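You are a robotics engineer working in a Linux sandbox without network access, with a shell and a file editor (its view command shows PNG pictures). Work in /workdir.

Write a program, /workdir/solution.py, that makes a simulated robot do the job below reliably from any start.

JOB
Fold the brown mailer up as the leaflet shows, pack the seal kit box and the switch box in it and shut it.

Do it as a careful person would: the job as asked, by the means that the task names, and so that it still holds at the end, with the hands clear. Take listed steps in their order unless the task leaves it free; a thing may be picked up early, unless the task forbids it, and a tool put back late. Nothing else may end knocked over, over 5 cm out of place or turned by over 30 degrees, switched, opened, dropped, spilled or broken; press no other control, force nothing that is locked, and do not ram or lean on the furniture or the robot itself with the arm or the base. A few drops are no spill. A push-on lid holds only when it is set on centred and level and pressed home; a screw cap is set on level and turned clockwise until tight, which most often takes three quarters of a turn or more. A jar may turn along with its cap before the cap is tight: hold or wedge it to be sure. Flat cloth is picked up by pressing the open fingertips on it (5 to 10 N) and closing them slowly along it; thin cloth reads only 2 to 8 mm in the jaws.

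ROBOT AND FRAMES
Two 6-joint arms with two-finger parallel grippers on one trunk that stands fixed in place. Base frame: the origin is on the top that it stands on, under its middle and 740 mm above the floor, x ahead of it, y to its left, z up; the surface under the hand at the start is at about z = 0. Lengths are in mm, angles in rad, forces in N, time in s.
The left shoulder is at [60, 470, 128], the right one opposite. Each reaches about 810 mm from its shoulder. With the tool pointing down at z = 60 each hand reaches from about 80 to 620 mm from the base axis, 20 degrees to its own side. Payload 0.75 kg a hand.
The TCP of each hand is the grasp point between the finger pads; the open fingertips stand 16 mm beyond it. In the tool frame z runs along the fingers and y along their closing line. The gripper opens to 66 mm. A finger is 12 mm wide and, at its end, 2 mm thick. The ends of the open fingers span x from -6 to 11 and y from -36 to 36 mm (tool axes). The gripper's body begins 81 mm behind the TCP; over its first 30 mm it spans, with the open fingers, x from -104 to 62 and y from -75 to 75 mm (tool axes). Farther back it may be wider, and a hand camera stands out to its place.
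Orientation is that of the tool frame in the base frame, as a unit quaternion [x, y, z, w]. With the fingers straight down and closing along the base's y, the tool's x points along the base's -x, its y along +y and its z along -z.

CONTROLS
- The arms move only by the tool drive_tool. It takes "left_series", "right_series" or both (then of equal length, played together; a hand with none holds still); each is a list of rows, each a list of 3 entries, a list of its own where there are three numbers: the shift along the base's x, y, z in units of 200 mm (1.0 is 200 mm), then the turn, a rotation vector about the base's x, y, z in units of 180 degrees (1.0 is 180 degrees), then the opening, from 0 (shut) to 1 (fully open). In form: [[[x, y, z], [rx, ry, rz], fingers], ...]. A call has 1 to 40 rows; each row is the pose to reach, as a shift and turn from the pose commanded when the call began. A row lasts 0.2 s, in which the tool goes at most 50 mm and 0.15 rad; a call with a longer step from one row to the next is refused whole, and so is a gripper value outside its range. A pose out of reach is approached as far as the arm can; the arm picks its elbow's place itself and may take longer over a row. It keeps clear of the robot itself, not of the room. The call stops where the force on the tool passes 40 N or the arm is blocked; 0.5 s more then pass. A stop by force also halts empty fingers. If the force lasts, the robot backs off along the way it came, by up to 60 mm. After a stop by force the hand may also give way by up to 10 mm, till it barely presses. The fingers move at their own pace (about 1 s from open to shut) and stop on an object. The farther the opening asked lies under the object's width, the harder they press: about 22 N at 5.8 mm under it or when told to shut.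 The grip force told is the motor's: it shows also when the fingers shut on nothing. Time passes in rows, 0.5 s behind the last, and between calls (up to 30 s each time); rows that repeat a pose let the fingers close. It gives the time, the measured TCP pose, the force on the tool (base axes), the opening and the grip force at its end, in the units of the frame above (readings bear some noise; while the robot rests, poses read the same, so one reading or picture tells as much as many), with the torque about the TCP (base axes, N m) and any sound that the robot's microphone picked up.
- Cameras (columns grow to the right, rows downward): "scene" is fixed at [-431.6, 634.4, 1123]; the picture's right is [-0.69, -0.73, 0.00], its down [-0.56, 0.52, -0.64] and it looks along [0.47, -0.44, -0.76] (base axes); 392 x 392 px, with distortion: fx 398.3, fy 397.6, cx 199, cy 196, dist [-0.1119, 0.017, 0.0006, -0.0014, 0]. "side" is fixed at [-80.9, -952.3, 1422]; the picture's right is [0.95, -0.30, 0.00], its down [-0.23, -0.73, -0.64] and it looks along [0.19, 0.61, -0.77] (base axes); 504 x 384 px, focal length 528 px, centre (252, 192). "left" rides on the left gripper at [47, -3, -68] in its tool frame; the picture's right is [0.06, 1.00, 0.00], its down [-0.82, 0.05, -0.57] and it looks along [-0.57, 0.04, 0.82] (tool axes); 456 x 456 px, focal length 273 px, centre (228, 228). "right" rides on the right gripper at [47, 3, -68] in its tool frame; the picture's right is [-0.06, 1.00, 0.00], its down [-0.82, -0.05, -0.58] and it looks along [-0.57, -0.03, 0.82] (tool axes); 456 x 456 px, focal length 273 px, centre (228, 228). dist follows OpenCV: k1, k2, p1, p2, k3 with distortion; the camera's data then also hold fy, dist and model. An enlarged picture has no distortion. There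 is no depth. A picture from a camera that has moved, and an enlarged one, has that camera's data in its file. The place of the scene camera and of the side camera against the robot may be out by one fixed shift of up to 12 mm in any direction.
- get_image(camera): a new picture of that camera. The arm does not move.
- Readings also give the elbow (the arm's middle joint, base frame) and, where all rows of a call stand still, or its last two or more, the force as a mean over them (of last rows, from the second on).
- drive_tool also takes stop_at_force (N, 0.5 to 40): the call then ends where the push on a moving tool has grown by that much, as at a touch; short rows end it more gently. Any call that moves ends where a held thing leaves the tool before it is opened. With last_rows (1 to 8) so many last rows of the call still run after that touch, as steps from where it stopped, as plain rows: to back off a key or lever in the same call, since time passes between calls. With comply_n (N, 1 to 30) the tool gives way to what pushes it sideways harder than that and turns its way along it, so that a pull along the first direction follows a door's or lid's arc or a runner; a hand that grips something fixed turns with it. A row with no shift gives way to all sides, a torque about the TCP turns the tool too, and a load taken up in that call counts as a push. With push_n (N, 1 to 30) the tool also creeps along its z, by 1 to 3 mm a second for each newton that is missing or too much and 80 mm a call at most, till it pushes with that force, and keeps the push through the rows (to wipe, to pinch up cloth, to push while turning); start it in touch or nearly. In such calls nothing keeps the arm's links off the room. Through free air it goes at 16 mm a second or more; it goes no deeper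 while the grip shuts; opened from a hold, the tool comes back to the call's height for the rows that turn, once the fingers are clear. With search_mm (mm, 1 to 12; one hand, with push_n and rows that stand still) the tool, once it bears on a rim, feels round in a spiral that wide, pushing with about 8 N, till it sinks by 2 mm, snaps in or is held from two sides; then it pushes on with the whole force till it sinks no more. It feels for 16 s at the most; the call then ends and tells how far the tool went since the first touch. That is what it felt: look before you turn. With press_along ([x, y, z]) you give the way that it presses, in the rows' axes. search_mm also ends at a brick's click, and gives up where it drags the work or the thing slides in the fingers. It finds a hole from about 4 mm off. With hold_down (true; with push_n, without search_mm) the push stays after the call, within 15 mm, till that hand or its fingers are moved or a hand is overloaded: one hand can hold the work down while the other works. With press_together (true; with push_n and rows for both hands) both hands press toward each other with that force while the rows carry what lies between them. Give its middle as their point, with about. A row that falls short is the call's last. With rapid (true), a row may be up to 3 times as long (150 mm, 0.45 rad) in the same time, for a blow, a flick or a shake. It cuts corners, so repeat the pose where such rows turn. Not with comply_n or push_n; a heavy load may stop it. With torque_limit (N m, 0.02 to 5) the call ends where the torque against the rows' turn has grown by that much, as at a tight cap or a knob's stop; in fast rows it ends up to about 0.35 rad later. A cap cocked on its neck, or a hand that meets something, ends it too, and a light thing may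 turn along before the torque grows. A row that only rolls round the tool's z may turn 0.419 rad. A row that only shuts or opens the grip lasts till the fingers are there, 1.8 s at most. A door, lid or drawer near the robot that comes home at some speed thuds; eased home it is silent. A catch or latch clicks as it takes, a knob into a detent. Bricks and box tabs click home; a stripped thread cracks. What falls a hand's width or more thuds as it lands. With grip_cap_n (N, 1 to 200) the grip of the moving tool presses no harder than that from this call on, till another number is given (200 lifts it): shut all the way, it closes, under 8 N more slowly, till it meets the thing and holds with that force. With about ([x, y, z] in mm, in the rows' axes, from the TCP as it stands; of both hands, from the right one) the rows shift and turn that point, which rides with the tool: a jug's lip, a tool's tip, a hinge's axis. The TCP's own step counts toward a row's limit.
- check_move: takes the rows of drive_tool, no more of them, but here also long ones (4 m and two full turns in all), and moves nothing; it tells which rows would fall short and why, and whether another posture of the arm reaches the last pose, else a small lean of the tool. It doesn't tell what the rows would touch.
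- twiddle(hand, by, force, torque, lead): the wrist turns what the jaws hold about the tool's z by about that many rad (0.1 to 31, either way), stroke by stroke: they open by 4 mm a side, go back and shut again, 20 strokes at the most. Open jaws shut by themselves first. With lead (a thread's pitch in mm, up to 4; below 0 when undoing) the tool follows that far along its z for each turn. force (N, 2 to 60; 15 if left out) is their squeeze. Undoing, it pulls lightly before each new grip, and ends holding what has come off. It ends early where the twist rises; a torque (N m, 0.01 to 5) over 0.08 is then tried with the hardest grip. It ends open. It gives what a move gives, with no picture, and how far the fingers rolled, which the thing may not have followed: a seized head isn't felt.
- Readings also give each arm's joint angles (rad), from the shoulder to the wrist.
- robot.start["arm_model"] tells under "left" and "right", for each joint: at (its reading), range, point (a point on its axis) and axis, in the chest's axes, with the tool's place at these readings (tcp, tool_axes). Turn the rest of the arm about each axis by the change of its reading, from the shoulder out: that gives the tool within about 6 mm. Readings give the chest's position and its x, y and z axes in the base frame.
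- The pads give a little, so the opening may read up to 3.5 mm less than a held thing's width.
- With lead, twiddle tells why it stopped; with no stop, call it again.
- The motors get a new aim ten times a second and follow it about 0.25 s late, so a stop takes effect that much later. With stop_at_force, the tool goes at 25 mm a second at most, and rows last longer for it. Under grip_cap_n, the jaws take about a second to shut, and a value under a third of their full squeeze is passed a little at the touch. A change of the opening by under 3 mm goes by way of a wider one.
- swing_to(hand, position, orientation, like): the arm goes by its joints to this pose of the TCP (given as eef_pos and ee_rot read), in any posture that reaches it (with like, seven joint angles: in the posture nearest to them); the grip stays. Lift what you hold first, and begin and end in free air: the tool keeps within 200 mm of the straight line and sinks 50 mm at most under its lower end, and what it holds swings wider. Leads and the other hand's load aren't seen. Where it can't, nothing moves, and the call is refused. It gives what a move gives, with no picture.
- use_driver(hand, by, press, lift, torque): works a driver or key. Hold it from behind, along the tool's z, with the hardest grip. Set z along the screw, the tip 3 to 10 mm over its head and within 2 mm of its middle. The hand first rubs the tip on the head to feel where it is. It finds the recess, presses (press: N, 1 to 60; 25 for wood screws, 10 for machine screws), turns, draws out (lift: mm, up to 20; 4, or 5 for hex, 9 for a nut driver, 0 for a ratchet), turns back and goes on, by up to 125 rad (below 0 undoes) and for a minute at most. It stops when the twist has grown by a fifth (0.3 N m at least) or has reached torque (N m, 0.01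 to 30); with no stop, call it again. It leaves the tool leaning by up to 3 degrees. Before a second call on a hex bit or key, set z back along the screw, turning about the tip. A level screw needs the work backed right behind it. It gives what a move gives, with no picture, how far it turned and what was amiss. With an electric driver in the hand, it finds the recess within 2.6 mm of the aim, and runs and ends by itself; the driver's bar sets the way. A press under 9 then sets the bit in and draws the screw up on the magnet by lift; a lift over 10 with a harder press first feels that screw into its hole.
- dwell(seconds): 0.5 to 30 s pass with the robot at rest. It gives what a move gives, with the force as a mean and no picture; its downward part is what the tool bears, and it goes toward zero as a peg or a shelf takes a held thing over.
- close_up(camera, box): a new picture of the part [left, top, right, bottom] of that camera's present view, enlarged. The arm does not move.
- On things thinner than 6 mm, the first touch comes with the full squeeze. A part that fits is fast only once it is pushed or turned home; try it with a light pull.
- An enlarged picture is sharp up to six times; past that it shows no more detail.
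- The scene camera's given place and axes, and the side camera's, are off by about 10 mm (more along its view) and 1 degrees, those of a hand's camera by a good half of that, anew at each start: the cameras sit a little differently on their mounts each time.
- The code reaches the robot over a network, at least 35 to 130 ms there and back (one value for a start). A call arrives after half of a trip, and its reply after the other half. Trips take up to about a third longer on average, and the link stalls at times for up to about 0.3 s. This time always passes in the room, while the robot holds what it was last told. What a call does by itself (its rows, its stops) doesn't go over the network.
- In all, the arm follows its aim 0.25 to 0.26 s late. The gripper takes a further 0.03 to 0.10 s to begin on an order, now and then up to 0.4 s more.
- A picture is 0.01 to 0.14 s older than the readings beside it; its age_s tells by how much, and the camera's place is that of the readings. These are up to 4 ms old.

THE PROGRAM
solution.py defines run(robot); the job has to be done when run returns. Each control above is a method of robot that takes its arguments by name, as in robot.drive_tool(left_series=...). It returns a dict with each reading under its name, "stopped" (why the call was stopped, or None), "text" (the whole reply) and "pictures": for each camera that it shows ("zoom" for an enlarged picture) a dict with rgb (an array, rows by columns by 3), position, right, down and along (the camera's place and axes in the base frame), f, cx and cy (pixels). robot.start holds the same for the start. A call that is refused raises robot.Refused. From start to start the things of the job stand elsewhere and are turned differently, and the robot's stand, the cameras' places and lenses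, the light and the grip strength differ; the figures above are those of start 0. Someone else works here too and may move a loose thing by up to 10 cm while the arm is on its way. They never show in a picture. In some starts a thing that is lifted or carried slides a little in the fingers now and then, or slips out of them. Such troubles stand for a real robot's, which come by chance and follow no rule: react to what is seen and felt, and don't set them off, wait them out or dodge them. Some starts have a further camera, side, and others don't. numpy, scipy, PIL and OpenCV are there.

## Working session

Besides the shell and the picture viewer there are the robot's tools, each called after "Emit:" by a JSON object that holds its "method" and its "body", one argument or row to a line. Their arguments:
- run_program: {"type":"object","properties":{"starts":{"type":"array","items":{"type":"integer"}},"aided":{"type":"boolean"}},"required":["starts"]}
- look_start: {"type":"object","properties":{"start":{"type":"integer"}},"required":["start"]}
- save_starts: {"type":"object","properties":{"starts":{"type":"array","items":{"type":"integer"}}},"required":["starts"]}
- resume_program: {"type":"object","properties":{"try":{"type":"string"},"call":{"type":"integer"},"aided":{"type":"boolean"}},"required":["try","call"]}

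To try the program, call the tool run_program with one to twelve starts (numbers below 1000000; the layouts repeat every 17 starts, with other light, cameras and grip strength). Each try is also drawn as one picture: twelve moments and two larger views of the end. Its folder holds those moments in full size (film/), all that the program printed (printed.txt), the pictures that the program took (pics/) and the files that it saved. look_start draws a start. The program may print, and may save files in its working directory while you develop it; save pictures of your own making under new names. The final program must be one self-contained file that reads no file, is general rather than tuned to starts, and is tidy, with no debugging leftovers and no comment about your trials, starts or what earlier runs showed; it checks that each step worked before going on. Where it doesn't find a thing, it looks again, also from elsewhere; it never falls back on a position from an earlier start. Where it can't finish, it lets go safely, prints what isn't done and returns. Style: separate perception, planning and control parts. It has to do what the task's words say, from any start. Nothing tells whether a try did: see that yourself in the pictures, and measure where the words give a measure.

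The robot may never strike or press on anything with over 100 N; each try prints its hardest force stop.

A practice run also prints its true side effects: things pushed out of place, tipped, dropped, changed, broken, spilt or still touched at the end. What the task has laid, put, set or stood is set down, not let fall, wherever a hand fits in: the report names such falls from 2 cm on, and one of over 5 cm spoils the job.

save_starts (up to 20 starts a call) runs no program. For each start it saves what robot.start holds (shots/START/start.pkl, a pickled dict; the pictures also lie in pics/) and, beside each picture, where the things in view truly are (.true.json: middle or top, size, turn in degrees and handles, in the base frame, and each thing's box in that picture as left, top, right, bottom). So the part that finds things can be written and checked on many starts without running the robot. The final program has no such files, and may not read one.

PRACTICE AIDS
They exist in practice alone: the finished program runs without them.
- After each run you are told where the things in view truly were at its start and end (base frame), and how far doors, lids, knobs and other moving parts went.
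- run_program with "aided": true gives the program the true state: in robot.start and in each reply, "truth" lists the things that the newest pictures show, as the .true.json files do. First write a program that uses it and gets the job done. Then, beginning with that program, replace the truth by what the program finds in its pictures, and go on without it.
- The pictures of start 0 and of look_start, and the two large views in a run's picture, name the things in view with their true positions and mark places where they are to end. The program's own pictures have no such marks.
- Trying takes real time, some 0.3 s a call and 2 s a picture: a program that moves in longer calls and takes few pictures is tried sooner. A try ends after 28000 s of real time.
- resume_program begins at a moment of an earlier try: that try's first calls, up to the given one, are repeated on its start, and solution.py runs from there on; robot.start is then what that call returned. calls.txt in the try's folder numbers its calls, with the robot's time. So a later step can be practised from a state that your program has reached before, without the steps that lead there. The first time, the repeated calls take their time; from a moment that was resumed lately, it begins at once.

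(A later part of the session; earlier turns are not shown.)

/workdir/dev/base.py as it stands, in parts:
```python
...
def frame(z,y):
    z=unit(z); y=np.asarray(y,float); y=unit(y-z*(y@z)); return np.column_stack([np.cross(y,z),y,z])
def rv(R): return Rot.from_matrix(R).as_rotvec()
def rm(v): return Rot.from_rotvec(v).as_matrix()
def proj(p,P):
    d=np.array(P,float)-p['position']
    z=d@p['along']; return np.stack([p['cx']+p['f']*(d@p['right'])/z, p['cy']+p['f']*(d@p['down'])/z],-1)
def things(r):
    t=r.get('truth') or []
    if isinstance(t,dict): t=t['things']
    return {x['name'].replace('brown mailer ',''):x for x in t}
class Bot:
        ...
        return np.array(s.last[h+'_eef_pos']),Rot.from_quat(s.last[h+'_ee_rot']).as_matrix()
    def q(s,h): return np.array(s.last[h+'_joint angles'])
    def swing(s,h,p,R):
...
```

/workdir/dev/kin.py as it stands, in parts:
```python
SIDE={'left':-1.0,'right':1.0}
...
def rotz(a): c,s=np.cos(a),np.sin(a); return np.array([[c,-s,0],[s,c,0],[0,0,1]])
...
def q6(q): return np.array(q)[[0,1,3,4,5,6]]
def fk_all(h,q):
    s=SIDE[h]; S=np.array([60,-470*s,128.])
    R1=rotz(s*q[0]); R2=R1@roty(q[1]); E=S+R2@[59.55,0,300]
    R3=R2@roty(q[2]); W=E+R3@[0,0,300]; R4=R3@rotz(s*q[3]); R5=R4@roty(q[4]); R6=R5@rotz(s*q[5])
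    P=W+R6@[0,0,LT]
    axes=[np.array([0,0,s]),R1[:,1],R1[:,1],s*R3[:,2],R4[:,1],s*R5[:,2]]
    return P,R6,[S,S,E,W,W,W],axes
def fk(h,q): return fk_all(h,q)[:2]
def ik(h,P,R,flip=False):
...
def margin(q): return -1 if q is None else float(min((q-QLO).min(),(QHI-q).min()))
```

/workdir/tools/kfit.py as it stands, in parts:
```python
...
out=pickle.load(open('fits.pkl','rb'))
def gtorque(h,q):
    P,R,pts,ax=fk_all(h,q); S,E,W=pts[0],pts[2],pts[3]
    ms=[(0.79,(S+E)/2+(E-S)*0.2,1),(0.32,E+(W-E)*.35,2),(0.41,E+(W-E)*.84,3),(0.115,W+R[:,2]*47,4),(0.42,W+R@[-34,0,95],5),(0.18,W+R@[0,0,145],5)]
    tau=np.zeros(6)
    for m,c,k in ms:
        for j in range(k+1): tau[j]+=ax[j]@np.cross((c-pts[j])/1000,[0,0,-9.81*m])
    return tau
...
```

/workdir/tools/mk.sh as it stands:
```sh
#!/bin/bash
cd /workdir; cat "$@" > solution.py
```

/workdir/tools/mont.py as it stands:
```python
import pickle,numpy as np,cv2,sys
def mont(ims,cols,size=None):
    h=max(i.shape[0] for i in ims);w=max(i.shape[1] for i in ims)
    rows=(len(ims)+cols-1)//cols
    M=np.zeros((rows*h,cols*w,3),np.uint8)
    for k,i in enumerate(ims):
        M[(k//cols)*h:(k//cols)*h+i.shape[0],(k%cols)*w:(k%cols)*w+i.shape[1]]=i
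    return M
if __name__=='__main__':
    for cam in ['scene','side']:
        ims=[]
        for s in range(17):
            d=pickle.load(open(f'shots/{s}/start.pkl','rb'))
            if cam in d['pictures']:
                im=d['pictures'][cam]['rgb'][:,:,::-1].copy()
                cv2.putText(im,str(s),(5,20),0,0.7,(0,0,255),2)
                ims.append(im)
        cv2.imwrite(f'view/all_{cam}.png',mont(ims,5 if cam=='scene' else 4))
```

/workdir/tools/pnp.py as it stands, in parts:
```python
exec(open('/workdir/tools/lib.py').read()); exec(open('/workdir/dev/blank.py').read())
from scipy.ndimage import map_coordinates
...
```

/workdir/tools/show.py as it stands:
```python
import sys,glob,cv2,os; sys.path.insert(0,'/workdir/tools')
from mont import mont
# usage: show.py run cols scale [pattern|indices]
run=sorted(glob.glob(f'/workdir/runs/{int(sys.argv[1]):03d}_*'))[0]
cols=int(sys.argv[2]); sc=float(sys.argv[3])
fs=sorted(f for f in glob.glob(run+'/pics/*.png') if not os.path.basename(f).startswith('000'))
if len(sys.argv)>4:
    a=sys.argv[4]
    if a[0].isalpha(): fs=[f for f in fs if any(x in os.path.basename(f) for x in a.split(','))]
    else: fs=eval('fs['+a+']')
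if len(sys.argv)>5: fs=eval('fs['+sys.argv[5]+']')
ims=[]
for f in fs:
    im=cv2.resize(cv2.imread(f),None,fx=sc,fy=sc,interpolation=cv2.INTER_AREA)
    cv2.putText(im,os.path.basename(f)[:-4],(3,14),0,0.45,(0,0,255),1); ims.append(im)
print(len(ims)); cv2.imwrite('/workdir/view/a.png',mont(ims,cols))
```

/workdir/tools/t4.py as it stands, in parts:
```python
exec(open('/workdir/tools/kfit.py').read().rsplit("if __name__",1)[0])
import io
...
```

Emit:
{"method": "run_program", "body": {
  "starts": [4,11]
}}

```text
start 4: the program ran to its end; ended at 220 s after 104 calls; force stops 0; side effects: none; picture: runs/006_start4/film.png
truly, at the start (base frame, mm): brown mailer middle [162.0, 155.0, 2.0], turned -86.0 degrees; seal kit box middle [463.0, -213.0, 10.0], turned 146.0 degrees; brown mailer inside top [166.0, 155.0, 3.0], turned -86.0 degrees; switch box middle [209.0, -170.0, 11.0], turned -57.0 degrees; brown mailer lid middle [351.0, 169.0, 2.0], turned to -0.0 degrees (shut 90.0, open 0.0); brown mailer tuck flap middle [441.0, 176.0, 2.0], turned to -0.0 degrees (shut 90.0, open 0.0); brown mailer right lid wing middle [360.0, 57.0, 2.0], turned to 0.0 degrees (shut 90.0, open 0.0); mailer leaflet middle [592.0, 127.0, 133.0], turned -91.0 degrees; brown mailer left lid wing middle [343.0, 281.0, 2.0], turned to 0.0 degrees (shut 90.0, open 0.0); brown mailer back wall middle [257.0, 162.0, 2.0], turned to -0.0 degrees (shut 90.0, open 0.0); brown mailer right back ear middle [265.0, 40.0, 2.0], turned to 0.0 degrees (shut 90.0, open 0.0); brown mailer left back ear middle [247.0, 284.0, 2.0], turned to 0.0 degrees (shut 90.0, open 0.0); brown mailer right inner wall middle [177.0, -51.0, 2.0], turned to 0.0 degrees (shut 90.0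, open 0.0); brown mailer right wall top middle [175.0, -15.0, 2.0], turned to 0.0 degrees (shut 90.0, open 0.0); brown mailer right outer wall middle [172.0, 23.0, 2.0], turned to 0.0 degrees (shut 90.0, open 0.0); brown mailer left outer wall middle [152.0, 287.0, 2.0], turned to 0.0 degrees (shut 90.0, open 0.0)
truly, at the end (base frame, mm): brown mailer middle [162.0, 155.0, 2.0], turned -86.0 degrees; seal kit box middle [463.0, -213.0, 10.0], turned 146.0 degrees; brown mailer inside top [166.0, 155.0, 3.0], turned -86.0 degrees; switch box middle [209.0, -170.0, 11.0], turned -57.0 degrees; brown mailer back wall middle [257.0, 162.0, 2.0], turned to -0.0 degrees (shut 90.0, open 0.0); brown mailer left back ear middle [247.0, 284.0, 2.0], turned to 0.0 degrees (shut 90.0, open 0.0); brown mailer left outer wall middle [152.0, 287.0, 2.0], turned to 0.0 degrees (shut 90.0, open 0.0); brown mailer lid middle [351.0, 169.0, 2.0], turned to -0.0 degrees (shut 90.0, open 0.0); brown mailer left wall top middle [149.0, 324.0, 2.0], turned to 0.0 degrees (shut 90.0, open 0.0); brown mailer front wall middle [67.0, 148.0, 2.0], turned to 0.0 degrees (shut 90.0, open 0.0); brown mailer left lid wing middle [343.0, 281.0, 2.0], turned to 0.0 degrees (shut 90.0, open 0.0); brown mailer right inner wall middle [177.0, -51.0, 2.0], turned to 0.0 degrees (shut 90.0, open 0.0); brown mailer right back ear middle [265.0, 40.0, 2.0], turned to 0.0 degrees (shut 90.0, open 0.0); brown mailer left front ear middle [59.0, 270.0, 2.0], turned to -0.0 degrees (shut 90.0, open 0.0); brown mailer right outer wall middle [172.0, 23.0, 2.0], turned to 0.0 degrees (shut 90.0, open 0.0); brown mailer left inner wall middle [146.0, 361.0, 2.0], turned to 0.0 degrees (shut 90.0, open 0.0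)
truly, parts that move: brown mailer lid turns from 90 (shut) to 0 (open) degrees: -0 at the start, -0 to -0 on the way, -0 at the end; brown mailer tuck flap turns from 90 (shut) to 0 (open) degrees: -0 at the start, -0 to -0 on the way, -0 at the end; brown mailer right lid wing turns from 90 (shut) to 0 (open) degrees: 0 at the start, 0 to 0 on the way, 0 at the end; brown mailer left lid wing turns from 90 (shut) to 0 (open) degrees: 0 at the start, 0 to 0 on the way, 0 at the end; brown mailer back wall turns from 90 (shut) to 0 (open) degrees: -0 at the start, -0 to -0 on the way, -0 at the end; brown mailer right back ear turns from 90 (shut) to 0 (open) degrees: 0 at the start, 0 to 0 on the way, 0 at the end; brown mailer left back ear turns from 90 (shut) to 0 (open) degrees: 0 at the start, 0 to 0 on the way, 0 at the end; brown mailer right inner wall turns from 90 (shut) to 0 (open) degrees: 0 at the start, 0 to 0 on the way, 0 at the end

start 11: the program ran to its end; ended at 217 s after 104 calls; force stops 0; side effects: none; picture: runs/006_start11/film.png
truly, at the start (base frame, mm): brown mailer middle [149.0, 117.0, 2.0], turned -73.0 degrees; seal kit box middle [509.0, -143.0, 10.0], turned 15.0 degrees; brown mailer inside top [153.0, 118.0, 3.0], turned -73.0 degrees; switch box middle [363.0, -149.0, 11.0], turned 144.0 degrees; brown mailer lid middle [330.0, 173.0, 2.0], turned to -0.0 degrees (shut 90.0, open 0.0); brown mailer back wall middle [240.0, 146.0, 2.0], turned to -0.0 degrees (shut 90.0, open 0.0); brown mailer tuck flap middle [416.0, 200.0, 2.0], turned to -0.0 degrees (shut 90.0, open 0.0); brown mailer left lid wing middle [297.0, 281.0, 2.0], turned to 0.0 degrees (shut 90.0, open 0.0); brown mailer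 right lid wing middle [364.0, 66.0, 2.0], turned to 0.0 degrees (shut 90.0, open 0.0); brown mailer left back ear middle [202.0, 262.0, 2.0], turned to 0.0 degrees (shut 90.0, open 0.0); brown mailer right back ear middle [275.0, 28.0, 2.0], turned to 0.0 degrees (shut 90.0, open 0.0); mailer leaflet middle [542.0, 269.0, 133.0], turned -80.0 degrees; brown mailer left outer wall middle [110.0, 244.0, 2.0], turned to 0.0 degrees (shut 90.0, open 0.0); brown mailer right outer wall middle [188.0, -9.0, 2.0], turned to 0.0 degrees (shut 90.0, open 0.0); brown mailer left wall top middle [98.0, 279.0, 2.0], turned to 0.0 degrees (shut 90.0, open 0.0); brown mailer right wall top middle [200.0, -45.0, 2.0], turned to 0.0 degrees (shut 90.0, open 0.0)
truly, at the end (base frame, mm): brown mailer middle [149.0, 117.0, 2.0], turned -73.0 degrees; seal kit box middle [509.0, -143.0, 10.0], turned 15.0 degrees; brown mailer inside top [153.0, 118.0, 3.0], turned -73.0 degrees; switch box middle [363.0, -149.0, 11.0], turned 144.0 degrees; brown mailer back wall middle [240.0, 146.0, 2.0], turned to -0.0 degrees (shut 90.0, open 0.0); brown mailer left back ear middle [202.0, 262.0, 2.0], turned to 0.0 degrees (shut 90.0, open 0.0); brown mailer left outer wall middle [110.0, 244.0, 2.0], turned to 0.0 degrees (shut 90.0, open 0.0); brown mailer right inner wall middle [210.0, -80.0, 2.0], turned to 0.0 degrees (shut 90.0, open 0.0); brown mailer left lid wing middle [297.0, 281.0, 2.0], turned to 0.0 degrees (shut 90.0, open 0.0); brown mailer lid middle [330.0, 173.0, 2.0], turned to -0.0 degrees (shut 90.0, open 0.0); brown mailer left wall top middle [98.0, 279.0, 2.0], turned to 0.0 degrees (shut 90.0, open 0.0); brown mailer right wall top middle [200.0, -45.0, 2.0], turned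 to 0.0 degrees (shut 90.0, open 0.0); brown mailer left inner wall middle [88.0, 314.0, 2.0], turned to 0.0 degrees (shut 90.0, open 0.0); brown mailer right back ear middle [275.0, 28.0, 2.0], turned to 0.0 degrees (shut 90.0, open 0.0); brown mailer front wall middle [58.0, 89.0, 2.0], turned to 0.0 degrees (shut 90.0, open 0.0); brown mailer left front ear middle [23.0, 206.0, 2.0], turned to -0.0 degrees (shut 90.0, open 0.0)
truly, parts that move: brown mailer lid turns from 90 (shut) to 0 (open) degrees: -0 at the start, -0 to -0 on the way, -0 at the end; brown mailer back wall turns from 90 (shut) to 0 (open) degrees: -0 at the start, -0 to -0 on the way, -0 at the end; brown mailer tuck flap turns from 90 (shut) to 0 (open) degrees: -0 at the start, -0 to -0 on the way, -0 at the end; brown mailer left lid wing turns from 90 (shut) to 0 (open) degrees: 0 at the start, 0 to 0 on the way, 0 at the end; brown mailer right lid wing turns from 90 (shut) to 0 (open) degrees: 0 at the start, 0 to 0 on the way, 0 at the end; brown mailer left back ear turns from 90 (shut) to 0 (open) degrees: 0 at the start, 0 to 0 on the way, 0 at the end; brown mailer right back ear turns from 90 (shut) to 0 (open) degrees: 0 at the start, 0 to 0 on the way, 0 at the end; brown mailer left outer wall turns from 90 (shut) to 0 (open) degrees: 0 at the start, 0 to 0 on the way, 0 at the end
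```

```bash
cd /workdir; cat > tools/t5.py <<'E'
exec(open('/workdir/tools/lib.py').read())
s=open('tools/kfit.py').read(); exec(s[s.index('def gtorque'):s.index('sets=[]')])
np.set_printoptions(precision=2,linewidth=200)
def jac(h,q):
    P,R,pts,ax=fk_all(h,q); return np.array([np.r_[np.cross(a,(P-p)/1000),a] for p,a in zip(pts,ax)]).T
for st in (4,11):
    log=pickle.load(open(f'runs/006_start{st}/log.pkl','rb'))
    for h in ('left','right'):
        E=[];G=[];T=[];Q=[];tags=[]
        for d in log:
            l=d['last']; q=q6(l[h+'_joint angles']); qc=ik(h,*d['cmd'][h])
            E.append(q-qc); G.append(gtorque(h,q)); T.append(jac(h,q).T@np.r_[l[h+'_wrist_force'],l[h+'_ft_torque']]); Q.append(q); tags.append(d['tag'])
        E=np.degrees(E);G=np.array(G);T=np.array(T);Q=np.degrees(Q); dQ=np.diff(Q,axis=0,prepend=Q[:1]); tags=np.array(tags)
        print(st,h)
        for j in range(6):
            A=np.c_[G[:,j],T[:,j],np.ones(len(E))]; x=np.linalg.lstsq(A,E[:,j],rcond=None)[0]
            m=(np.abs(dQ[:,j])>0.5)&(tags=='move'); sg=np.sign(dQ[m,j])
            A2=np.c_[G[m,j],sg,sg*np.abs(G[m,j])]; x2=np.linalg.lstsq(A2,E[m,j],rcond=None)[0]
            print('  j',j,'e~G,T,1 %.3f %.3f %.2f (%.2f)'%(*x,(E[:,j]-A@x).std()),' e~G,sg,sg|G| %.3f %.3f %.3f (%.2f) n=%d'%(*x2,(E[m,j]-A2@x2).std(),m.sum()))
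        if st==4 and h=='right':
            for i in range(24): print(tags[i],log[i]['last']['time'],dQ[i,:3],E[i,:3],T[i,:3])
E
python3 tools/t5.py
```

```text
4 left
  j 0 e~G,T,1 0.000 0.305 -0.04 (0.21)  e~G,sg,sg|G| 0.000 -0.217 0.000 (0.16) n=62
  j 1 e~G,T,1 0.034 0.609 0.59 (0.76)  e~G,sg,sg|G| 0.208 -0.694 -0.070 (0.13) n=52
  j 2 e~G,T,1 -0.026 0.388 0.40 (0.19)  e~G,sg,sg|G| 0.120 -0.254 -0.086 (0.15) n=58
  j 3 e~G,T,1 0.903 -0.739 0.04 (0.36)  e~G,sg,sg|G| 0.130 -0.197 -0.636 (0.29) n=64
  j 4 e~G,T,1 0.706 -0.220 -0.04 (0.33)  e~G,sg,sg|G| 0.470 -0.322 0.021 (0.22) n=61
  j 5 e~G,T,1 3.836 -2.569 -0.22 (0.40)  e~G,sg,sg|G| 0.358 -0.271 0.504 (0.37) n=60
4 right
  j 0 e~G,T,1 0.000 0.231 -0.04 (0.24)  e~G,sg,sg|G| 0.000 -0.244 0.000 (0.16) n=61
  j 1 e~G,T,1 0.128 0.322 0.30 (0.73)  e~G,sg,sg|G| 0.191 -0.495 -0.090 (0.19) n=55
  j 2 e~G,T,1 0.098 0.406 0.05 (0.18)  e~G,sg,sg|G| 0.119 -0.529 -0.010 (0.13) n=57
  j 3 e~G,T,1 0.998 -0.292 0.01 (0.37)  e~G,sg,sg|G| 0.782 -0.250 -0.120 (0.35) n=62
  j 4 e~G,T,1 0.475 -0.183 -0.04 (0.32)  e~G,sg,sg|G| -0.020 -0.265 -0.442 (0.20) n=56
  j 5 e~G,T,1 -1.823 -1.407 -0.10 (0.39)  e~G,sg,sg|G| -2.262 -0.284 -0.961 (0.31) n=61
swing 3.4 [0. 0. 0.] [-0.26  1.89 -0.15] [-0.1  -0.18 -1.77]
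dwell 6.0 [ 0.   -0.23  0.17] [-0.26  1.66  0.02] [-0.25  0.35 -0.88]
dwell 11.7 [ 0.11 -0.11  0.11] [-0.15  1.54  0.13] [-0.22 -0.16 -0.91]
move 13.0 [-0.57  3.32 -8.31] [ 0.13 -0.11  1.09] [0.45 0.44 1.67]
dwell 14.6 [ 0.    0.23 -0.29] [0.13 0.12 0.81] [-0.22  0.75  1.83]
move 15.7 [-1.15  0.    0.57] [-0.01  1.83 -0.38] [-0.15 -0.36 -1.58]
move 18.3 [ 5.9  -1.03  5.04] [0.   1.74 0.09] [-0.16 -0.41 -1.45]
move 19.4 [ 1.2   2.29 -7.39] [-0.2  -0.14  1.19] [-0.23  0.27  1.6 ]
move 20.4 [-8.59 -0.52  2.69] [ 0.3   1.86 -0.14] [-0.04 -0.22 -1.34]
dwell 22.1 [-0.17 -0.06  0.06] [ 0.13  1.8  -0.09] [-0.18 -0.06 -1.52]
dwell 26.7 [ 0.   -0.11  0.23] [0.13 1.69 0.14] [-0.27 -0.02 -0.99]
move 28.5 [ 4.81 -4.93 11.12] [-0.26  1.85 -0.45] [-0.03 -0.06 -1.44]
move 29.6 [-2.52 -4.18  2.69] [ 0.36  1.85 -0.27] [ 0.26  0.07 -1.36]
move 31.0 [ -1.78  10.83 -10.83] [0.24 0.14 0.81] [0.08 0.28 1.34]
move 32.1 [-0.34 -1.55  4.24] [-0.24  1.97 -0.24] [ 0.39 -0.16 -1.54]
dwell 33.7 [ 0.   -0.17  0.17] [-0.24  1.8  -0.07] [ 0.07 -0.03 -1.12]
move 35.0 [10.31 -8.71  8.19] [-0.58  1.9  -0.25] [ 0.07 -0.19 -1.39]
move 36.2 [-12.89   6.82  -8.59] [ 0.2  -0.14  1.15] [-0.19  0.72  1.52]
move 38.8 [11.4  -5.79  5.79] [-0.33  1.73 -0.13] [ 0.16 -0.03 -1.24]
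move 40.4 [-7.51  2.69 -4.87] [-0.09 -0.04  0.96] [0.31 0.39 1.31]
dwell 42.0 [ 0.    0.06 -0.29] [-0.09  0.02  0.67] [-0.01  0.35  1.28]
dwell 46.7 [ 0.    0.11 -0.23] [-0.09  0.13  0.44] [-0.01  0.29  1.05]
move 48.5 [ 2.01  6.7  -4.01] [-0.16 -0.04  0.93] [-0.04  0.55  2.04]
move 50.0 [ 4.98 -5.27  6.93] [-0.4   1.82 -0.24] [-0.21 -0.42 -1.68]
11 left
  j 0 e~G,T,1 0.000 0.260 0.01 (0.23)  e~G,sg,sg|G| 0.000 -0.212 0.000 (0.16) n=62
  j 1 e~G,T,1 0.039 0.710 0.57 (0.81)  e~G,sg,sg|G| 0.228 -0.696 -0.081 (0.16) n=51
  j 2 e~G,T,1 0.040 0.420 0.21 (0.19)  e~G,sg,sg|G| 0.116 -0.018 -0.175 (0.19) n=59
  j 3 e~G,T,1 0.458 -0.709 0.03 (0.36)  e~G,sg,sg|G| 0.126 -0.360 0.312 (0.32) n=62
  j 4 e~G,T,1 0.339 -0.180 -0.04 (0.29)  e~G,sg,sg|G| 0.285 -0.266 -0.033 (0.22) n=62
  j 5 e~G,T,1 5.344 2.699 -0.15 (0.45)  e~G,sg,sg|G| -0.965 -0.339 -0.645 (0.38) n=60
11 right
  j 0 e~G,T,1 0.000 0.163 -0.01 (0.26)  e~G,sg,sg|G| 0.000 -0.218 0.000 (0.20) n=61
  j 1 e~G,T,1 0.152 0.468 0.25 (0.79)  e~G,sg,sg|G| 0.213 -0.585 -0.090 (0.13) n=53
  j 2 e~G,T,1 0.118 0.408 -0.02 (0.18)  e~G,sg,sg|G| 0.115 -0.299 -0.091 (0.14) n=56
  j 3 e~G,T,1 0.722 -0.787 0.01 (0.35)  e~G,sg,sg|G| 0.014 -0.195 -0.791 (0.28) n=61
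  j 4 e~G,T,1 0.668 -0.217 -0.07 (0.32)  e~G,sg,sg|G| 0.334 -0.316 -0.141 (0.19) n=57
  j 5 e~G,T,1 1.014 1.762 -0.11 (0.46)  e~G,sg,sg|G| 0.007 -0.327 -0.101 (0.38) n=60
```

```bash
cd /workdir; python3 - <<'E'
import pickle,numpy as np
cal=pickle.load(open('cal.pkl','rb'))
s='CAL={'+',\n'.join('%r:%r'%(k,dict(x=np.round(v['x'],5).tolist())) for k,v in cal.items())+'}\n'
open('dev/cal.py','w').write(s)
E
cat > dev/ctl.py <<'E'
def gtorque(h,q):
    P,R,pts,ax=fk_all(h,q); S,E,W=pts[0],pts[2],pts[3]
    ms=[(0.79,(S+E)/2+(E-S)*0.2,1),(0.32,E+(W-E)*.35,2),(0.41,E+(W-E)*.84,3),(0.115,W+R[:,2]*47,4),(0.42,W+R@[-34,0,95],5),(0.18,W+R@[0,0,145],5)]
    tau=np.zeros(6)
    for m,c,k in ms:
        for j in range(k+1): tau[j]+=ax[j]@np.cross((c-pts[j])/1000,[0,0,-9.81*m])
    return tau
SAG=np.radians([0,.21,.118,.4,.35,0]); FR0=np.radians([.2,.6,.3,.2,.28,.28]); FR1=np.radians([0,.082,.08,0,0,0])
TIP=np.array([2.5,0,16.])
class Arm:
    def __init__(s,h,x):
        s.h=h; s.x=np.array(x); s.S=np.array([60,-470*SIDE[h],0]); s.sg=np.zeros(6); s.g=1.0; s.bias=np.zeros(6)
    def true(s,q):
        P,R=fk(s.h,q+s.x[:6]); Rb=rm(s.x[12:15]); return s.S+Rb@(P-s.S)+s.x[15:18],Rb@R
    def joints(s,P,R):
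        Rb=rm(s.x[12:15]); q=ik(s.h,Rb.T@(P-s.x[15:18]-s.S)+s.S,Rb.T@R)
        if q is None: raise ValueError('out of reach %s %s'%(s.h,P))
        if margin(q-s.x[:6])<0: print('LIMIT',s.h,P,q)
        return q-s.x[:6]
    def ff(s,q):
        G=gtorque(s.h,q); return q-SAG*G+s.sg*(FR0+FR1*np.abs(G))+s.bias
    def step(s,q):
        d=q-s.qd; s.sg=np.clip(s.sg+d/np.radians(.08),-1,1); s.qd=q; return fk(s.h,s.ff(q))
class Rig:
    def __init__(s,robot,cal):
        s.r=robot; s.last=robot.start; s.A={h:Arm(h,cal[h]) for h in SIDE}
        for h,a in s.A.items(): a.qd=s.q(h); a.cmd=fk(h,a.ff(a.qd)); a.des=a.true(a.qd)
    def q(s,h): return q6(s.last[h+'_joint angles'])
    def pose(s,h): return s.A[h].true(s.q(h))
    def tip(s,h,pt=TIP): P,R=s.pose(h); return P+R@pt
    def force(s,h): return np.array(s.last[h+'_wrist_force'])
    def swing(s,h,p,R,pt=TIP):
        a=s.A[h]; P=np.array(p,float)-R@pt; q=a.joints(P,R); a.qd=s.q(h); c=a.step(q); qc=a.ff(q)
        s.last=s.r.swing_to(hand=h,position=c[0].tolist(),orientation=Rot.from_matrix(c[1]).as_quat().tolist(),like=[qc[0],qc[1],0,*qc[2:]])
        a.cmd=c; a.des=(P,R)
    def drive(s,paths,step=20,astep=0.1,hold=0,pt=TIP,**kw):
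        n=max(len(v) for v in paths.values()); pts={h:(pt[h] if isinstance(pt,dict) else pt) for h in paths}
        cur={h:(s.A[h].des[0]+s.A[h].des[1]@pts[h],s.A[h].des[1],s.A[h].g) for h in paths}
        rows={h:[] for h in paths}
        for i in range(n):
            tg={}
            for h,v in paths.items():
                w=v[min(i,len(v)-1)]
                tg[h]=(cur[h][0] if w[0] is None else np.array(w[0],float),cur[h][1] if len(w)<2 or w[1] is None else w[1],cur[h][2] if len(w)<3 or w[2] is None else w[2])
            k=max(1,*[int(np.ceil(max(np.linalg.norm(tg[h][0]-cur[h][0])/step,np.linalg.norm(rv(tg[h][1]@cur[h][1].T))/astep)-1e-6)) for h in paths])
            for h in paths:
                d=rv(tg[h][1]@cur[h][1].T)
                for j in range(1,k+1):
                    R=rm(d*j/k)@cur[h][1]; rows[h].append((cur[h][0]+(tg[h][0]-cur[h][0])*j/k-R@pts[h],R,tg[h][2]))
            cur=tg
        for h in paths: rows[h]+=[rows[h][-1]]*hold
        N=len(next(iter(rows.values())))
        for b in range(0,N,40):
            args={}; end={}
            for h in paths:
                a=s.A[h]; p0,R0=a.cmd; L=[]
                for P,R,g in rows[h][b:b+40]:
                    c=a.step(a.joints(P,R)); L.append([((c[0]-p0)/200).tolist(),(rv(c[1]@R0.T)/np.pi).tolist(),float(g)])
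                args[h+'_series']=L; a.cmd=c; a.des=(P,R); a.g=g
            s.last=s.r.drive_tool(**args,**kw)
            if s.last['stopped']:
                print('STOPPED',s.last['stopped'],[l for l in s.last['text'].split('\n') if not l.startswith(('left_','right_','chest'))])
                for h in paths: a=s.A[h]; a.qd=s.q(h); a.sg[:]=0; a.cmd=fk(h,a.ff(a.qd)); a.des=a.true(a.qd)
                return False
        ex=[l for l in s.last['text'].split('\n') if not l.startswith(('left','right','chest','time'))]
        if ex: print('  NOTE',ex)
        return True
    def go(s,h,p=None,R=None,g=None,**kw): return s.drive({h:[(p,R,g)]},**kw)
    def pic(s,cam,box=None):
        if box is not None:
            H,W={'scene':(392,392),'side':(384,504)}.get(cam,(456,456))
            box=[np.clip(box[0],0,W-10),np.clip(box[1],0,H-10),np.clip(box[2],10,W),np.clip(box[3],10,H)]
        r=s.r.get_image(camera=cam) if box is None else s.r.close_up(camera=cam,box=[int(round(x)) for x in box])
        s.lastpic=r
        return r['pictures']['zoom' if box is not None else cam]
    def zoom(s,cam,P,half):
        p=s.fixed[cam]; x,y=proj(p,P); w=p['f']*half/np.linalg.norm(p['position']-P)
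        return s.pic(cam,[x-w,y-w,x+w,y+w])
def true_pose(T):
    A=[];Bb=[]
    ref={'brown mailer':(0,0),'back wall':(95.5,0),'lid':(189.6,0),'tuck flap':(279.7,0),'left outer wall':(0,132.4),'right outer wall':(0,-132.4),'left wall top':(0,169.9),'right wall top':(0,-169.9),'left inner wall':(0,206.5),'right inner wall':(0,-206.5),'left lid wing':(189.6,112.5),'right lid wing':(189.6,-112.5),'left back ear':(94.2,122.6),'right back ear':(94.2,-122.6),'front wall':(-95,0)}
    for k,x in ref.items():
        if k in T and T[k]['centre'][2]<3: A.append(x);Bb.append(T[k]['centre'][:2])
    if len(A)<3:
        t=T['brown mailer']; return np.r_[t['centre'][:2],0.],rotz(np.radians(t['yaw']+90))
    A=np.array(A,float);Bb=np.array(Bb,float); a=A-A.mean(0); b=Bb-Bb.mean(0)
    th=np.arctan2((a[:,0]*b[:,1]-a[:,1]*b[:,0]).sum(),(a*b).sum()); R=rotz(th)
    t=Bb.mean(0)-R[:2,:2]@A.mean(0)
    return np.array([t[0],t[1],0]),R
def short(n): return ''.join(w[0] for w in n.split()) if ' ' in n else n
def ang(r,only=None):
    T=things(r); m=T.get('brown mailer')
    return ('M%s %s t%s '%([int(x) for x in m['centre']],int(m['yaw']),m['tilt']) if m else '')+' '.join('%s=%d'%(short(k),t['now']) for k,t in sorted(T.items()) if 'now' in t and t['now']!=0)
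E
cat > dev/e4.py <<'E'
def run(robot):
    B=Rig(robot,{h:CAL[4,h]['x'] for h in SIDE}); B.fixed=robot.start['pictures']
    c,M=true_pose(things(robot.start)); W=lambda u,v,w: c+M@[u,v,w]; Wi=lambda P: M.T@(P-c)
    def tool(z,y): return M@frame(z,y)
    def st(tag,h,pt=TIP): print('%.1f'%B.last['time'],tag,Wi(B.tip(h,pt)),B.force(h),ang(B.last))
    t=np.radians(35); RL=tool([0,-np.sin(t),-np.cos(t)],[0,1,0]); RL=tool([0,-np.sin(t),-np.cos(t)],[-1,0,0])
    B.swing('left',W(20,30,80),RL); B.go('left',g=0,hold=2); st('L','left')
    for z in (20,8,4,1,-2,-5,-9): B.go('left',W(20,30,z),step=8); st('L%d'%z,'left')
    t=np.radians(50); RR=tool([0,np.sin(t),-np.cos(t)],[0,1,0]); F=np.array([2.5,-35,16])
    B.swing('right',W(0,-255,60),RR,pt=F); B.pic('right'); B.zoom('side',W(0,-170,20),130)
    for z in (15,5,2,0,-2,-4): B.go('right',W(0,-255,z),pt=F,step=6); st('R%d'%z,'right',F)
    B.pic('right');B.zoom('side',W(0,-170,20),130)
    for v in (-245,-238,-232,-225,-215): B.go('right',W(0,v,-3),pt=F,step=3); st('Rv%d'%v,'right',F)
    B.pic('right');B.zoom('side',W(0,-170,20),130)
    for a in (10,20,30,45,60):
        r=115; B.go('right',W(0,-98-r*np.cos(np.radians(a)),r*np.sin(np.radians(a))),pt=F,step=8); st('Ra%d'%a,'right',F)
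    B.pic('right');B.zoom('side',W(0,-170,20),130)
    for a in (45,30,15,3):
        r=115; B.go('right',W(0,-98-r*np.cos(np.radians(a)),r*np.sin(np.radians(a))),pt=F,step=8); st('Ra%d'%a,'right',F)
    for k in range(3): B.last=robot.dwell(seconds=3); st('dwell','right',F)
    B.pic('right');B.zoom('side',W(0,-170,20),130)
E
tools/mk.sh dev/base.py dev/kin.py dev/cal.py dev/ctl.py dev/e4.py
```

```text
(no output)
```

Emit:
{"method": "run_program", "body": {
  "starts": [4],
  "aided": true
}}

```text
start 4: the program ran to its end; ended at 54 s after 43 calls; force stops 1, the hardest at 40 N; side effects: sp box is still touched; sp box right inner is still touched; picture: runs/007_start4/film.png
truly, at the start (base frame, mm): brown mailer middle [162.0, 155.0, 2.0], turned -86.0 degrees; seal kit box middle [463.0, -213.0, 10.0], turned 146.0 degrees; brown mailer inside top [166.0, 155.0, 3.0], turned -86.0 degrees; switch box middle [209.0, -170.0, 11.0], turned -57.0 degrees; brown mailer lid middle [351.0, 169.0, 2.0], turned to -0.0 degrees (shut 90.0, open 0.0); brown mailer tuck flap middle [441.0, 176.0, 2.0], turned to -0.0 degrees (shut 90.0, open 0.0); brown mailer right lid wing middle [360.0, 57.0, 2.0], turned to 0.0 degrees (shut 90.0, open 0.0); mailer leaflet middle [592.0, 127.0, 133.0], turned -91.0 degrees; brown mailer left lid wing middle [343.0, 281.0, 2.0], turned to 0.0 degrees (shut 90.0, open 0.0); brown mailer back wall middle [257.0, 162.0, 2.0], turned to -0.0 degrees (shut 90.0, open 0.0); brown mailer right back ear middle [265.0, 40.0, 2.0], turned to 0.0 degrees (shut 90.0, open 0.0); brown mailer left back ear middle [247.0, 284.0, 2.0], turned to 0.0 degrees (shut 90.0, open 0.0); brown mailer right inner wall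 middle [177.0, -51.0, 2.0], turned to 0.0 degrees (shut 90.0, open 0.0); brown mailer right wall top middle [175.0, -15.0, 2.0], turned to 0.0 degrees (shut 90.0, open 0.0); brown mailer right outer wall middle [172.0, 23.0, 2.0], turned to 0.0 degrees (shut 90.0, open 0.0); brown mailer left outer wall middle [152.0, 287.0, 2.0], turned to 0.0 degrees (shut 90.0, open 0.0)
truly, at the end (base frame, mm): brown mailer middle [165.0, 147.0, 2.0], turned -86.0 degrees; seal kit box middle [463.0, -213.0, 10.0], turned 146.0 degrees; brown mailer inside top [169.0, 147.0, 3.0], turned -86.0 degrees; switch box middle [213.0, -163.0, 11.0], turned -59.0 degrees; brown mailer right inner wall middle [181.0, -59.0, 2.0], turned to 0.0 degrees (shut 90.0, open 0.0); brown mailer right wall top middle [178.0, -23.0, 2.0], turned to -0.0 degrees (shut 90.0, open 0.0); brown mailer right outer wall middle [175.0, 15.0, 2.0], turned to 0.0 degrees (shut 90.0, open 0.0); brown mailer back wall middle [261.0, 154.0, 2.0], turned to 0.0 degrees (shut 90.0, open 0.0); brown mailer left outer wall middle [155.0, 279.0, 2.0], turned to 0.0 degrees (shut 90.0, open 0.0); brown mailer left back ear middle [250.0, 276.0, 2.0], turned to 0.0 degrees (shut 90.0, open 0.0); brown mailer front wall middle [70.0, 139.0, 2.0], turned to 0.1 degrees (shut 90.0, open 0.0); brown mailer right front ear middle [81.0, 17.0, 2.0], turned to 0.0 degrees (shut 90.0, open 0.0); brown mailer right back ear middle [268.0, 32.0, 2.0], turned to 0.0 degrees (shut 90.0, open 0.0); brown mailer left wall top middle [152.0, 316.0, 2.0], turned to -0.0 degrees (shut 90.0, open 0.0); brown mailer left front ear middle [62.0, 262.0, 2.0], turned to 0.0 degrees (shut 90.0, open 0.0); brown mailer left inner wall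 middle [150.0, 353.0, 2.0], turned to -0.0 degrees (shut 90.0, open 0.0)
truly, parts that move: brown mailer lid turns from 90 (shut) to 0 (open) degrees: -0 at the start, -0 to -0 on the way, -0 at the end; brown mailer tuck flap turns from 90 (shut) to 0 (open) degrees: -0 at the start, -0 to -0 on the way, -0 at the end; brown mailer right lid wing turns from 90 (shut) to 0 (open) degrees: 0 at the start, 0 to 0 on the way, 0 at the end; brown mailer left lid wing turns from 90 (shut) to 0 (open) degrees: 0 at the start, 0 to 0 on the way, 0 at the end; brown mailer back wall turns from 90 (shut) to 0 (open) degrees: -0 at the start, -0 to -0 on the way, 0 at the end; brown mailer right back ear turns from 90 (shut) to 0 (open) degrees: 0 at the start, 0 to 0 on the way, 0 at the end; brown mailer left back ear turns from 90 (shut) to 0 (open) degrees: 0 at the start, 0 to 0 on the way, 0 at the end; brown mailer right inner wall turns from 90 (shut) to 0 (open) degrees: 0 at the start, 0 to 0 on the way, 0 at the end
 2] -86 t0 fw=0
  NOTE ['stops so far: 1, the hardest at 40 N']
19.4 R2 [  -1.5 -249.5   11.5] [-5.1 -1.2 14.2] M[165, 147, 2] -86 t0 fw=0
  NOTE ['stops so far: 1, the hardest at 40 N']
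20.2 R0 [  -1.5 -248.8   10.9] [-4.4  0.  15.3] M[165, 147, 2] -86 t0 fw=0
  NOTE ['stops so far: 1, the hardest at 40 N']
21.1 R-2 [  -0.9 -248.4   10.6] [-3.1 -0.4 17. ] M[165, 147, 2] -86 t0 fw=0
  NOTE ['stops so far: 1, the hardest at 40 N']
21.9 R-4 [  -0.3 -247.6   11. ] [-4.6 -3.3 20.1] M[165, 147, 2] -86 t0 fw=0
  NOTE ['stops so far: 1, the hardest at 40 N']
23.8 Rv-245 [   1.4 -238.6    9.7] [-4.5 -5.2 15.7] M[165, 147, 2] -86 t0 fw=0
  NOTE ['stops so far: 1, the hardest at 40 N']
25.1 Rv-238 [   1.9 -233.7    7.9] [-3.  -8.1 17.9] M[165, 147, 2] -86 t0 fw=0
  NOTE ['stops so far: 1, the hardest at 40 N']
26.1 Rv-232 [   2.4 -228.     7.5] [-2.7 -8.  14.6] M[165, 147, 2] -86 t0 fw=0
  NOTE ['stops so far: 1, the hardest at 40 N']
27.4 Rv-225 [   3.3 -221.2    6.2] [-3.2 -7.5 12.8] M[165, 147, 2] -86 t0 fw=0
  NOTE ['stops so far: 1, the hardest at 40 N']
28.9 Rv-215 [   1.2 -212.2    2.7] [-1.1 -6.5  8.1] M[165, 147, 2] -86 t0 fw=0
  NOTE ['stops so far: 1, the hardest at 40 N']
30.4 Ra10 [   0.4 -211.7   20. ] [-0.1 -1.  -3. ] M[165, 147, 2] -86 t0 fw=0
  NOTE ['stops so far: 1, the hardest at 40 N']
31.7 Ra20 [   0.8 -205.9   40.1] [-0.4 -0.1 -2.5] M[165, 147, 2] -86 t0 fw=0
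  NOTE ['stops so far: 1, the hardest at 40 N']
32.9 Ra30 [   1.3 -197.4   58.8] [-0.1  0.7 -2.2] M[165, 147, 2] -86 t0 fw=0
  NOTE ['stops so far: 1, the hardest at 40 N']
34.4 Ra45 [  -0.6 -178.9   83. ] [-0.3 -0.2 -2.2] M[165, 147, 2] -86 t0 fw=0
  NOTE ['stops so far: 1, the hardest at 40 N']
36.1 Ra60 [   0.6 -155.2   99. ] [-1.6 -4.3 -1.3] M[165, 147, 2] -86 t0 fw=0
  NOTE ['stops so far: 1, the hardest at 40 N']
37.9 Ra45 [   0.1 -178.4   83. ] [ 1.9  4.8 -0.4] M[165, 147, 2] -86 t0 fw=0
  NOTE ['stops so far: 1, the hardest at 40 N']
39.4 Ra30 [   2.3 -198.    57.5] [0.2 0.8 2.2] M[165, 147, 2] -86 t0 fw=0
  NOTE ['stops so far: 1, the hardest at 40 N']
40.8 Ra15 [   0.1 -209.5   30.4] [-0.1  1.7  1.1] M[165, 147, 2] -86 t0 fw=0
  NOTE ['stops so far: 1, the hardest at 40 N']
42.4 Ra3 [   0.1 -212.4    6.4] [-0.4  0.5  1.6] M[165, 147, 2] -86 t0 fw=0
46.0 dwell [  -0.4 -214.2    4.3] [ 0.3 -0.1  0.9] M[165, 147, 2] -86 t0 fw=0
49.6 dwell [  -0.7 -214.6    4. ] [ 0.  -0.2  2.2] M[165, 147, 2] -86 t0 fw=0
53.3 dwell [  -1.2 -215.5    2.6] [-0.2  0.6  1.4] M[165, 147, 2] -86 t0 fw=0
```

```bash
cd /workdir; cat runs/007*/printed.txt | head -20; python3 tools/show.py 7 4 0.8
```

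```text
4.4 L [19.2 30.  79. ] [ 2.6 -2.3 -1.4] M[162, 155, 2] -86 t0 
6.6 L20 [19.2 30.7 19.5] [ 1.  -0.3  1. ] M[162, 155, 2] -86 t0 
7.7 L8 [18.8 30.5  7.5] [-0.4 -0.1  1.3] M[162, 155, 2] -86 t0 
8.5 L4 [19.4 29.1  5.3] [0.4 2.5 6.5] M[162, 154, 2] -86 t0 
9.4 L1 [19.5 28.9  5.1] [-1.7  2.7 11.4] M[162, 154, 2] -86 t0 
10.3 L-2 [20.5 27.   5.1] [-4.2  8.  17.4] M[163, 152, 2] -86 t0 
11.1 L-5 [21.1 25.6  4.7] [-4.4  9.4 21.4] M[164, 150, 2] -86 t0 fw=0 row=0
STOPPED stopped in row 1 (left hand): the force on the tool passed its limit at 40 N (the readings are from after the stop); the commanded pose is now the measured one ['time: 12.5', "left joints allow a turn about the tool's z of: [4.014, -2.094]", 'stops so far: 1, the hardest at 40 N', 'stopped in row 1 (left hand): the force on the tool passed its limit at 40 N (the readings are from after the stop); the commanded pose is now the measured one']
12.5 L-9 [21.  22.   5.5] [-1.7 -1.   0.1] M[165, 147, 2] -86 t0 fw=0 low=0
  NOTE ['stops so far: 1, the hardest at 40 N']
17.5 R15 [  -1.4 -254.8   15.1] [0.5 1.7 1.7] M[165, 147, 2] -86 t0 fw=0
  NOTE ['stops so far: 1, the hardest at 40 N']
18.5 R5 [  -0.9 -251.6   11.4] [-1.9 -1.5 11.7] M[165, 147, 2] -86 t0 fw=0
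  NOTE ['stops so far: 1, the hardest at 40 N']
19.4 R2 [  -1.5 -249.5   11.5] [-5.1 -1.2 14.2] M[165, 147, 2] -86 t0 fw=0
  NOTE ['stops so far: 1, the hardest at 40 N']
20.2 R0 [  -1.5 -248.8   10.9] [-4.4  0.  15.3] M[165, 147, 2] -86 t0 fw=0
  NOTE ['stops so far: 1, the hardest at 40 N']
21.1 R-2 [  -0.9 -248.4   10.6] [-3.1 -0.4 17. ] M[165, 147, 2] -86 t0 fw=0
  NOTE ['stops so far: 1, the hardest at 40 N']
10
```

View /workdir/view/a.png

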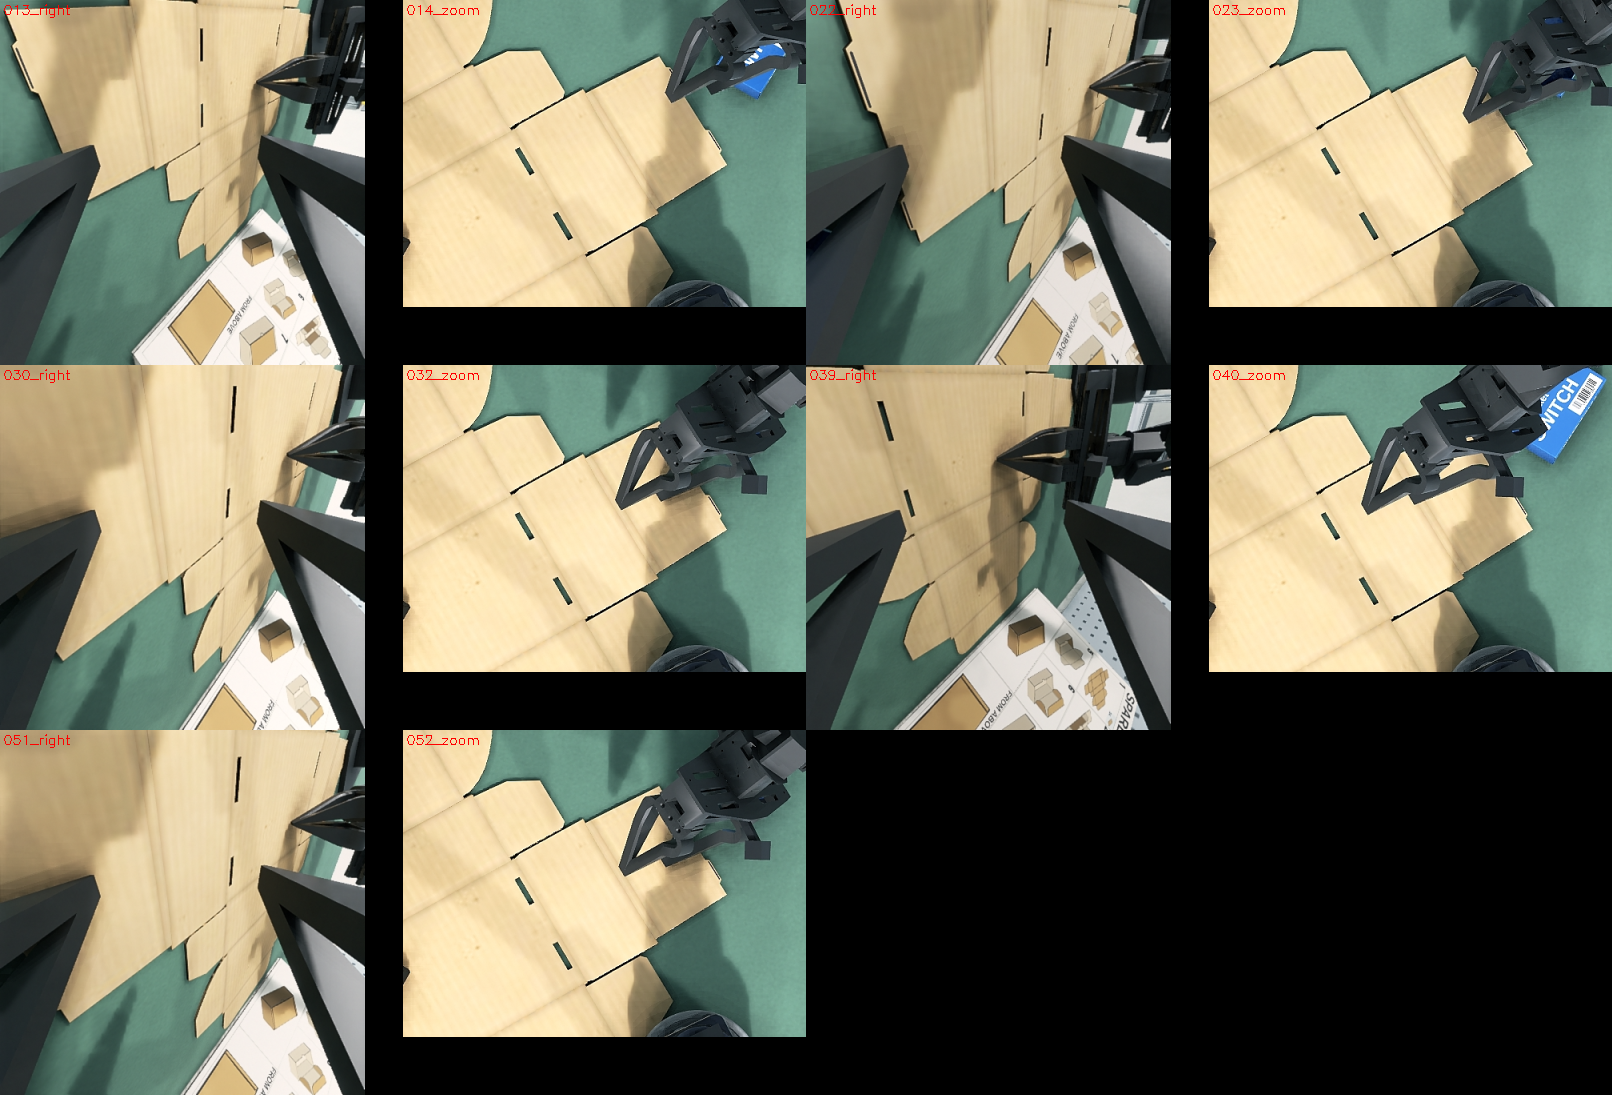

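```bash
cd /workdir; python3 - <<'E'
s=open('dev/ctl.py').read()
s=s.replace("""        ex=[l for l in s.last['text'].split('\\n') if not l.startswith(('left','right','chest','time'))]
        if ex: print('  NOTE',ex)
""","""        ex=[l for l in s.last['text'].split('\\n') if not l.startswith(('left','right','chest','time','stops so'))]
        if ex: log('  NOTE',ex)
        s.hist.append(dict(cmd={h:a.cmd for h,a in s.A.items()},last={k:x for k,x in s.last.items() if k not in('pictures','text','truth')}))
""")
s=s.replace("print('STOPPED',s.last['stopped'],[l for l in s.last['text'].split('\\n') if not l.startswith(('left_','right_','chest'))])","log('STOPPED',s.last['stopped'][:110])")
s=s.replace("print('LIMIT'","log('LIMIT'")
s=s.replace("s.r=robot; s.last=robot.start; s.A","s.hist=[]; s.r=robot; s.last=robot.start; s.A")
s=s.replace("s.bias=np.zeros(6)\n","s.bias=np.zeros(6); s.load=np.zeros(3)\n",1)
s=s.replace("""        d=q-s.qd; s.sg=np.clip(s.sg+d/np.radians(.08),-1,1); s.qd=q; return""","""        P,R,pts,ax=fk_all(s.h,q+s.x[:6]); P=P+R@TIP
        b=np.array([a@np.cross((P-p)/1000,s.load) for p,a in zip(pts,ax)])*COMP
        d=q+b-s.qd-s.bias; s.bias=b; s.sg=np.clip(s.sg+d/np.radians(.08),-1,1); s.qd=q; return""")
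s="COMP=1/np.array([43,265,180,10.4,37,10.4])\ndef log(*a):\n    with open('log.txt','a') as f: print(*a,file=f)\n"+s
open('dev/ctl.py','w').write(s)
E
cat > dev/e4.py <<'E'
def run(robot):
    B=Rig(robot,{h:CAL[11,h]['x'] for h in SIDE}); B.fixed=robot.start['pictures']
    c,M=true_pose(things(robot.start)); W=lambda u,v,w: c+M@[u,v,w]; Wi=lambda P: M.T@(P-c)
    def tool(z,y): return M@frame(z,y)
    def st(tag,h,pt=TIP): log('%.1f'%B.last['time'],tag,Wi(B.tip(h,pt)),B.force(h),ang(B.last))
    B.swing('right',[300,-300,200],frame([0,0,-1],[0,1,0]))
    t=np.radians(35); RL=tool([0,-np.sin(t),-np.cos(t)],[-1,0,0])
    B.swing('left',W(20,30,80),RL); B.go('left',g=0,hold=2); st('L','left')
    for z in (20,5): B.go('left',W(20,30,z),step=8); st('L%d'%z,'left')
    for f in (4,8,12,16,8): B.A['left'].load=np.array([0,0,-f]); B.go('left'); st('Lf%d'%f,'left')
    t=np.radians(50); RR=tool([0,np.sin(t),-np.cos(t)],[0,1,0]); F=np.array([2.5,-35,16])
    B.swing('right',W(0,-255,60),RR,pt=F); B.zoom('scene',W(0,-170,20),130)
    for z in (15,5,2,0): B.go('right',W(0,-255,z),pt=F,step=6); st('R%d'%z,'right',F)
    for f in (3,6): B.A['right'].load=np.array([0,0,-f]); B.go('right'); st('Rf%d'%f,'right',F)
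    B.pic('right')
    for v in (-245,-238,-232,-225,-215): B.go('right',W(0,v,0),pt=F,step=3); st('Rv%d'%v,'right',F)
    B.pic('right');B.zoom('scene',W(0,-170,20),130); B.A['right'].load[:]=0
    for a in (10,20,30,45,60):
        r=115; B.go('right',W(0,-98-r*np.cos(np.radians(a)),r*np.sin(np.radians(a))),pt=F,step=8); st('Ra%d'%a,'right',F)
    B.pic('right');B.zoom('scene',W(0,-170,20),130)
    for a in (45,30,15,3):
        r=115; B.go('right',W(0,-98-r*np.cos(np.radians(a)),r*np.sin(np.radians(a))),pt=F,step=8); st('Ra%d'%a,'right',F)
    for k in range(3): B.last=robot.dwell(seconds=3); st('dwell','right',F)
    B.pic('right');B.zoom('scene',W(0,-170,20),130)
    pickle.dump(B.hist,open('hist.pkl','wb'))
E
tools/mk.sh dev/base.py dev/kin.py dev/cal.py dev/ctl.py dev/e4.py
```

```text
(no output)
```

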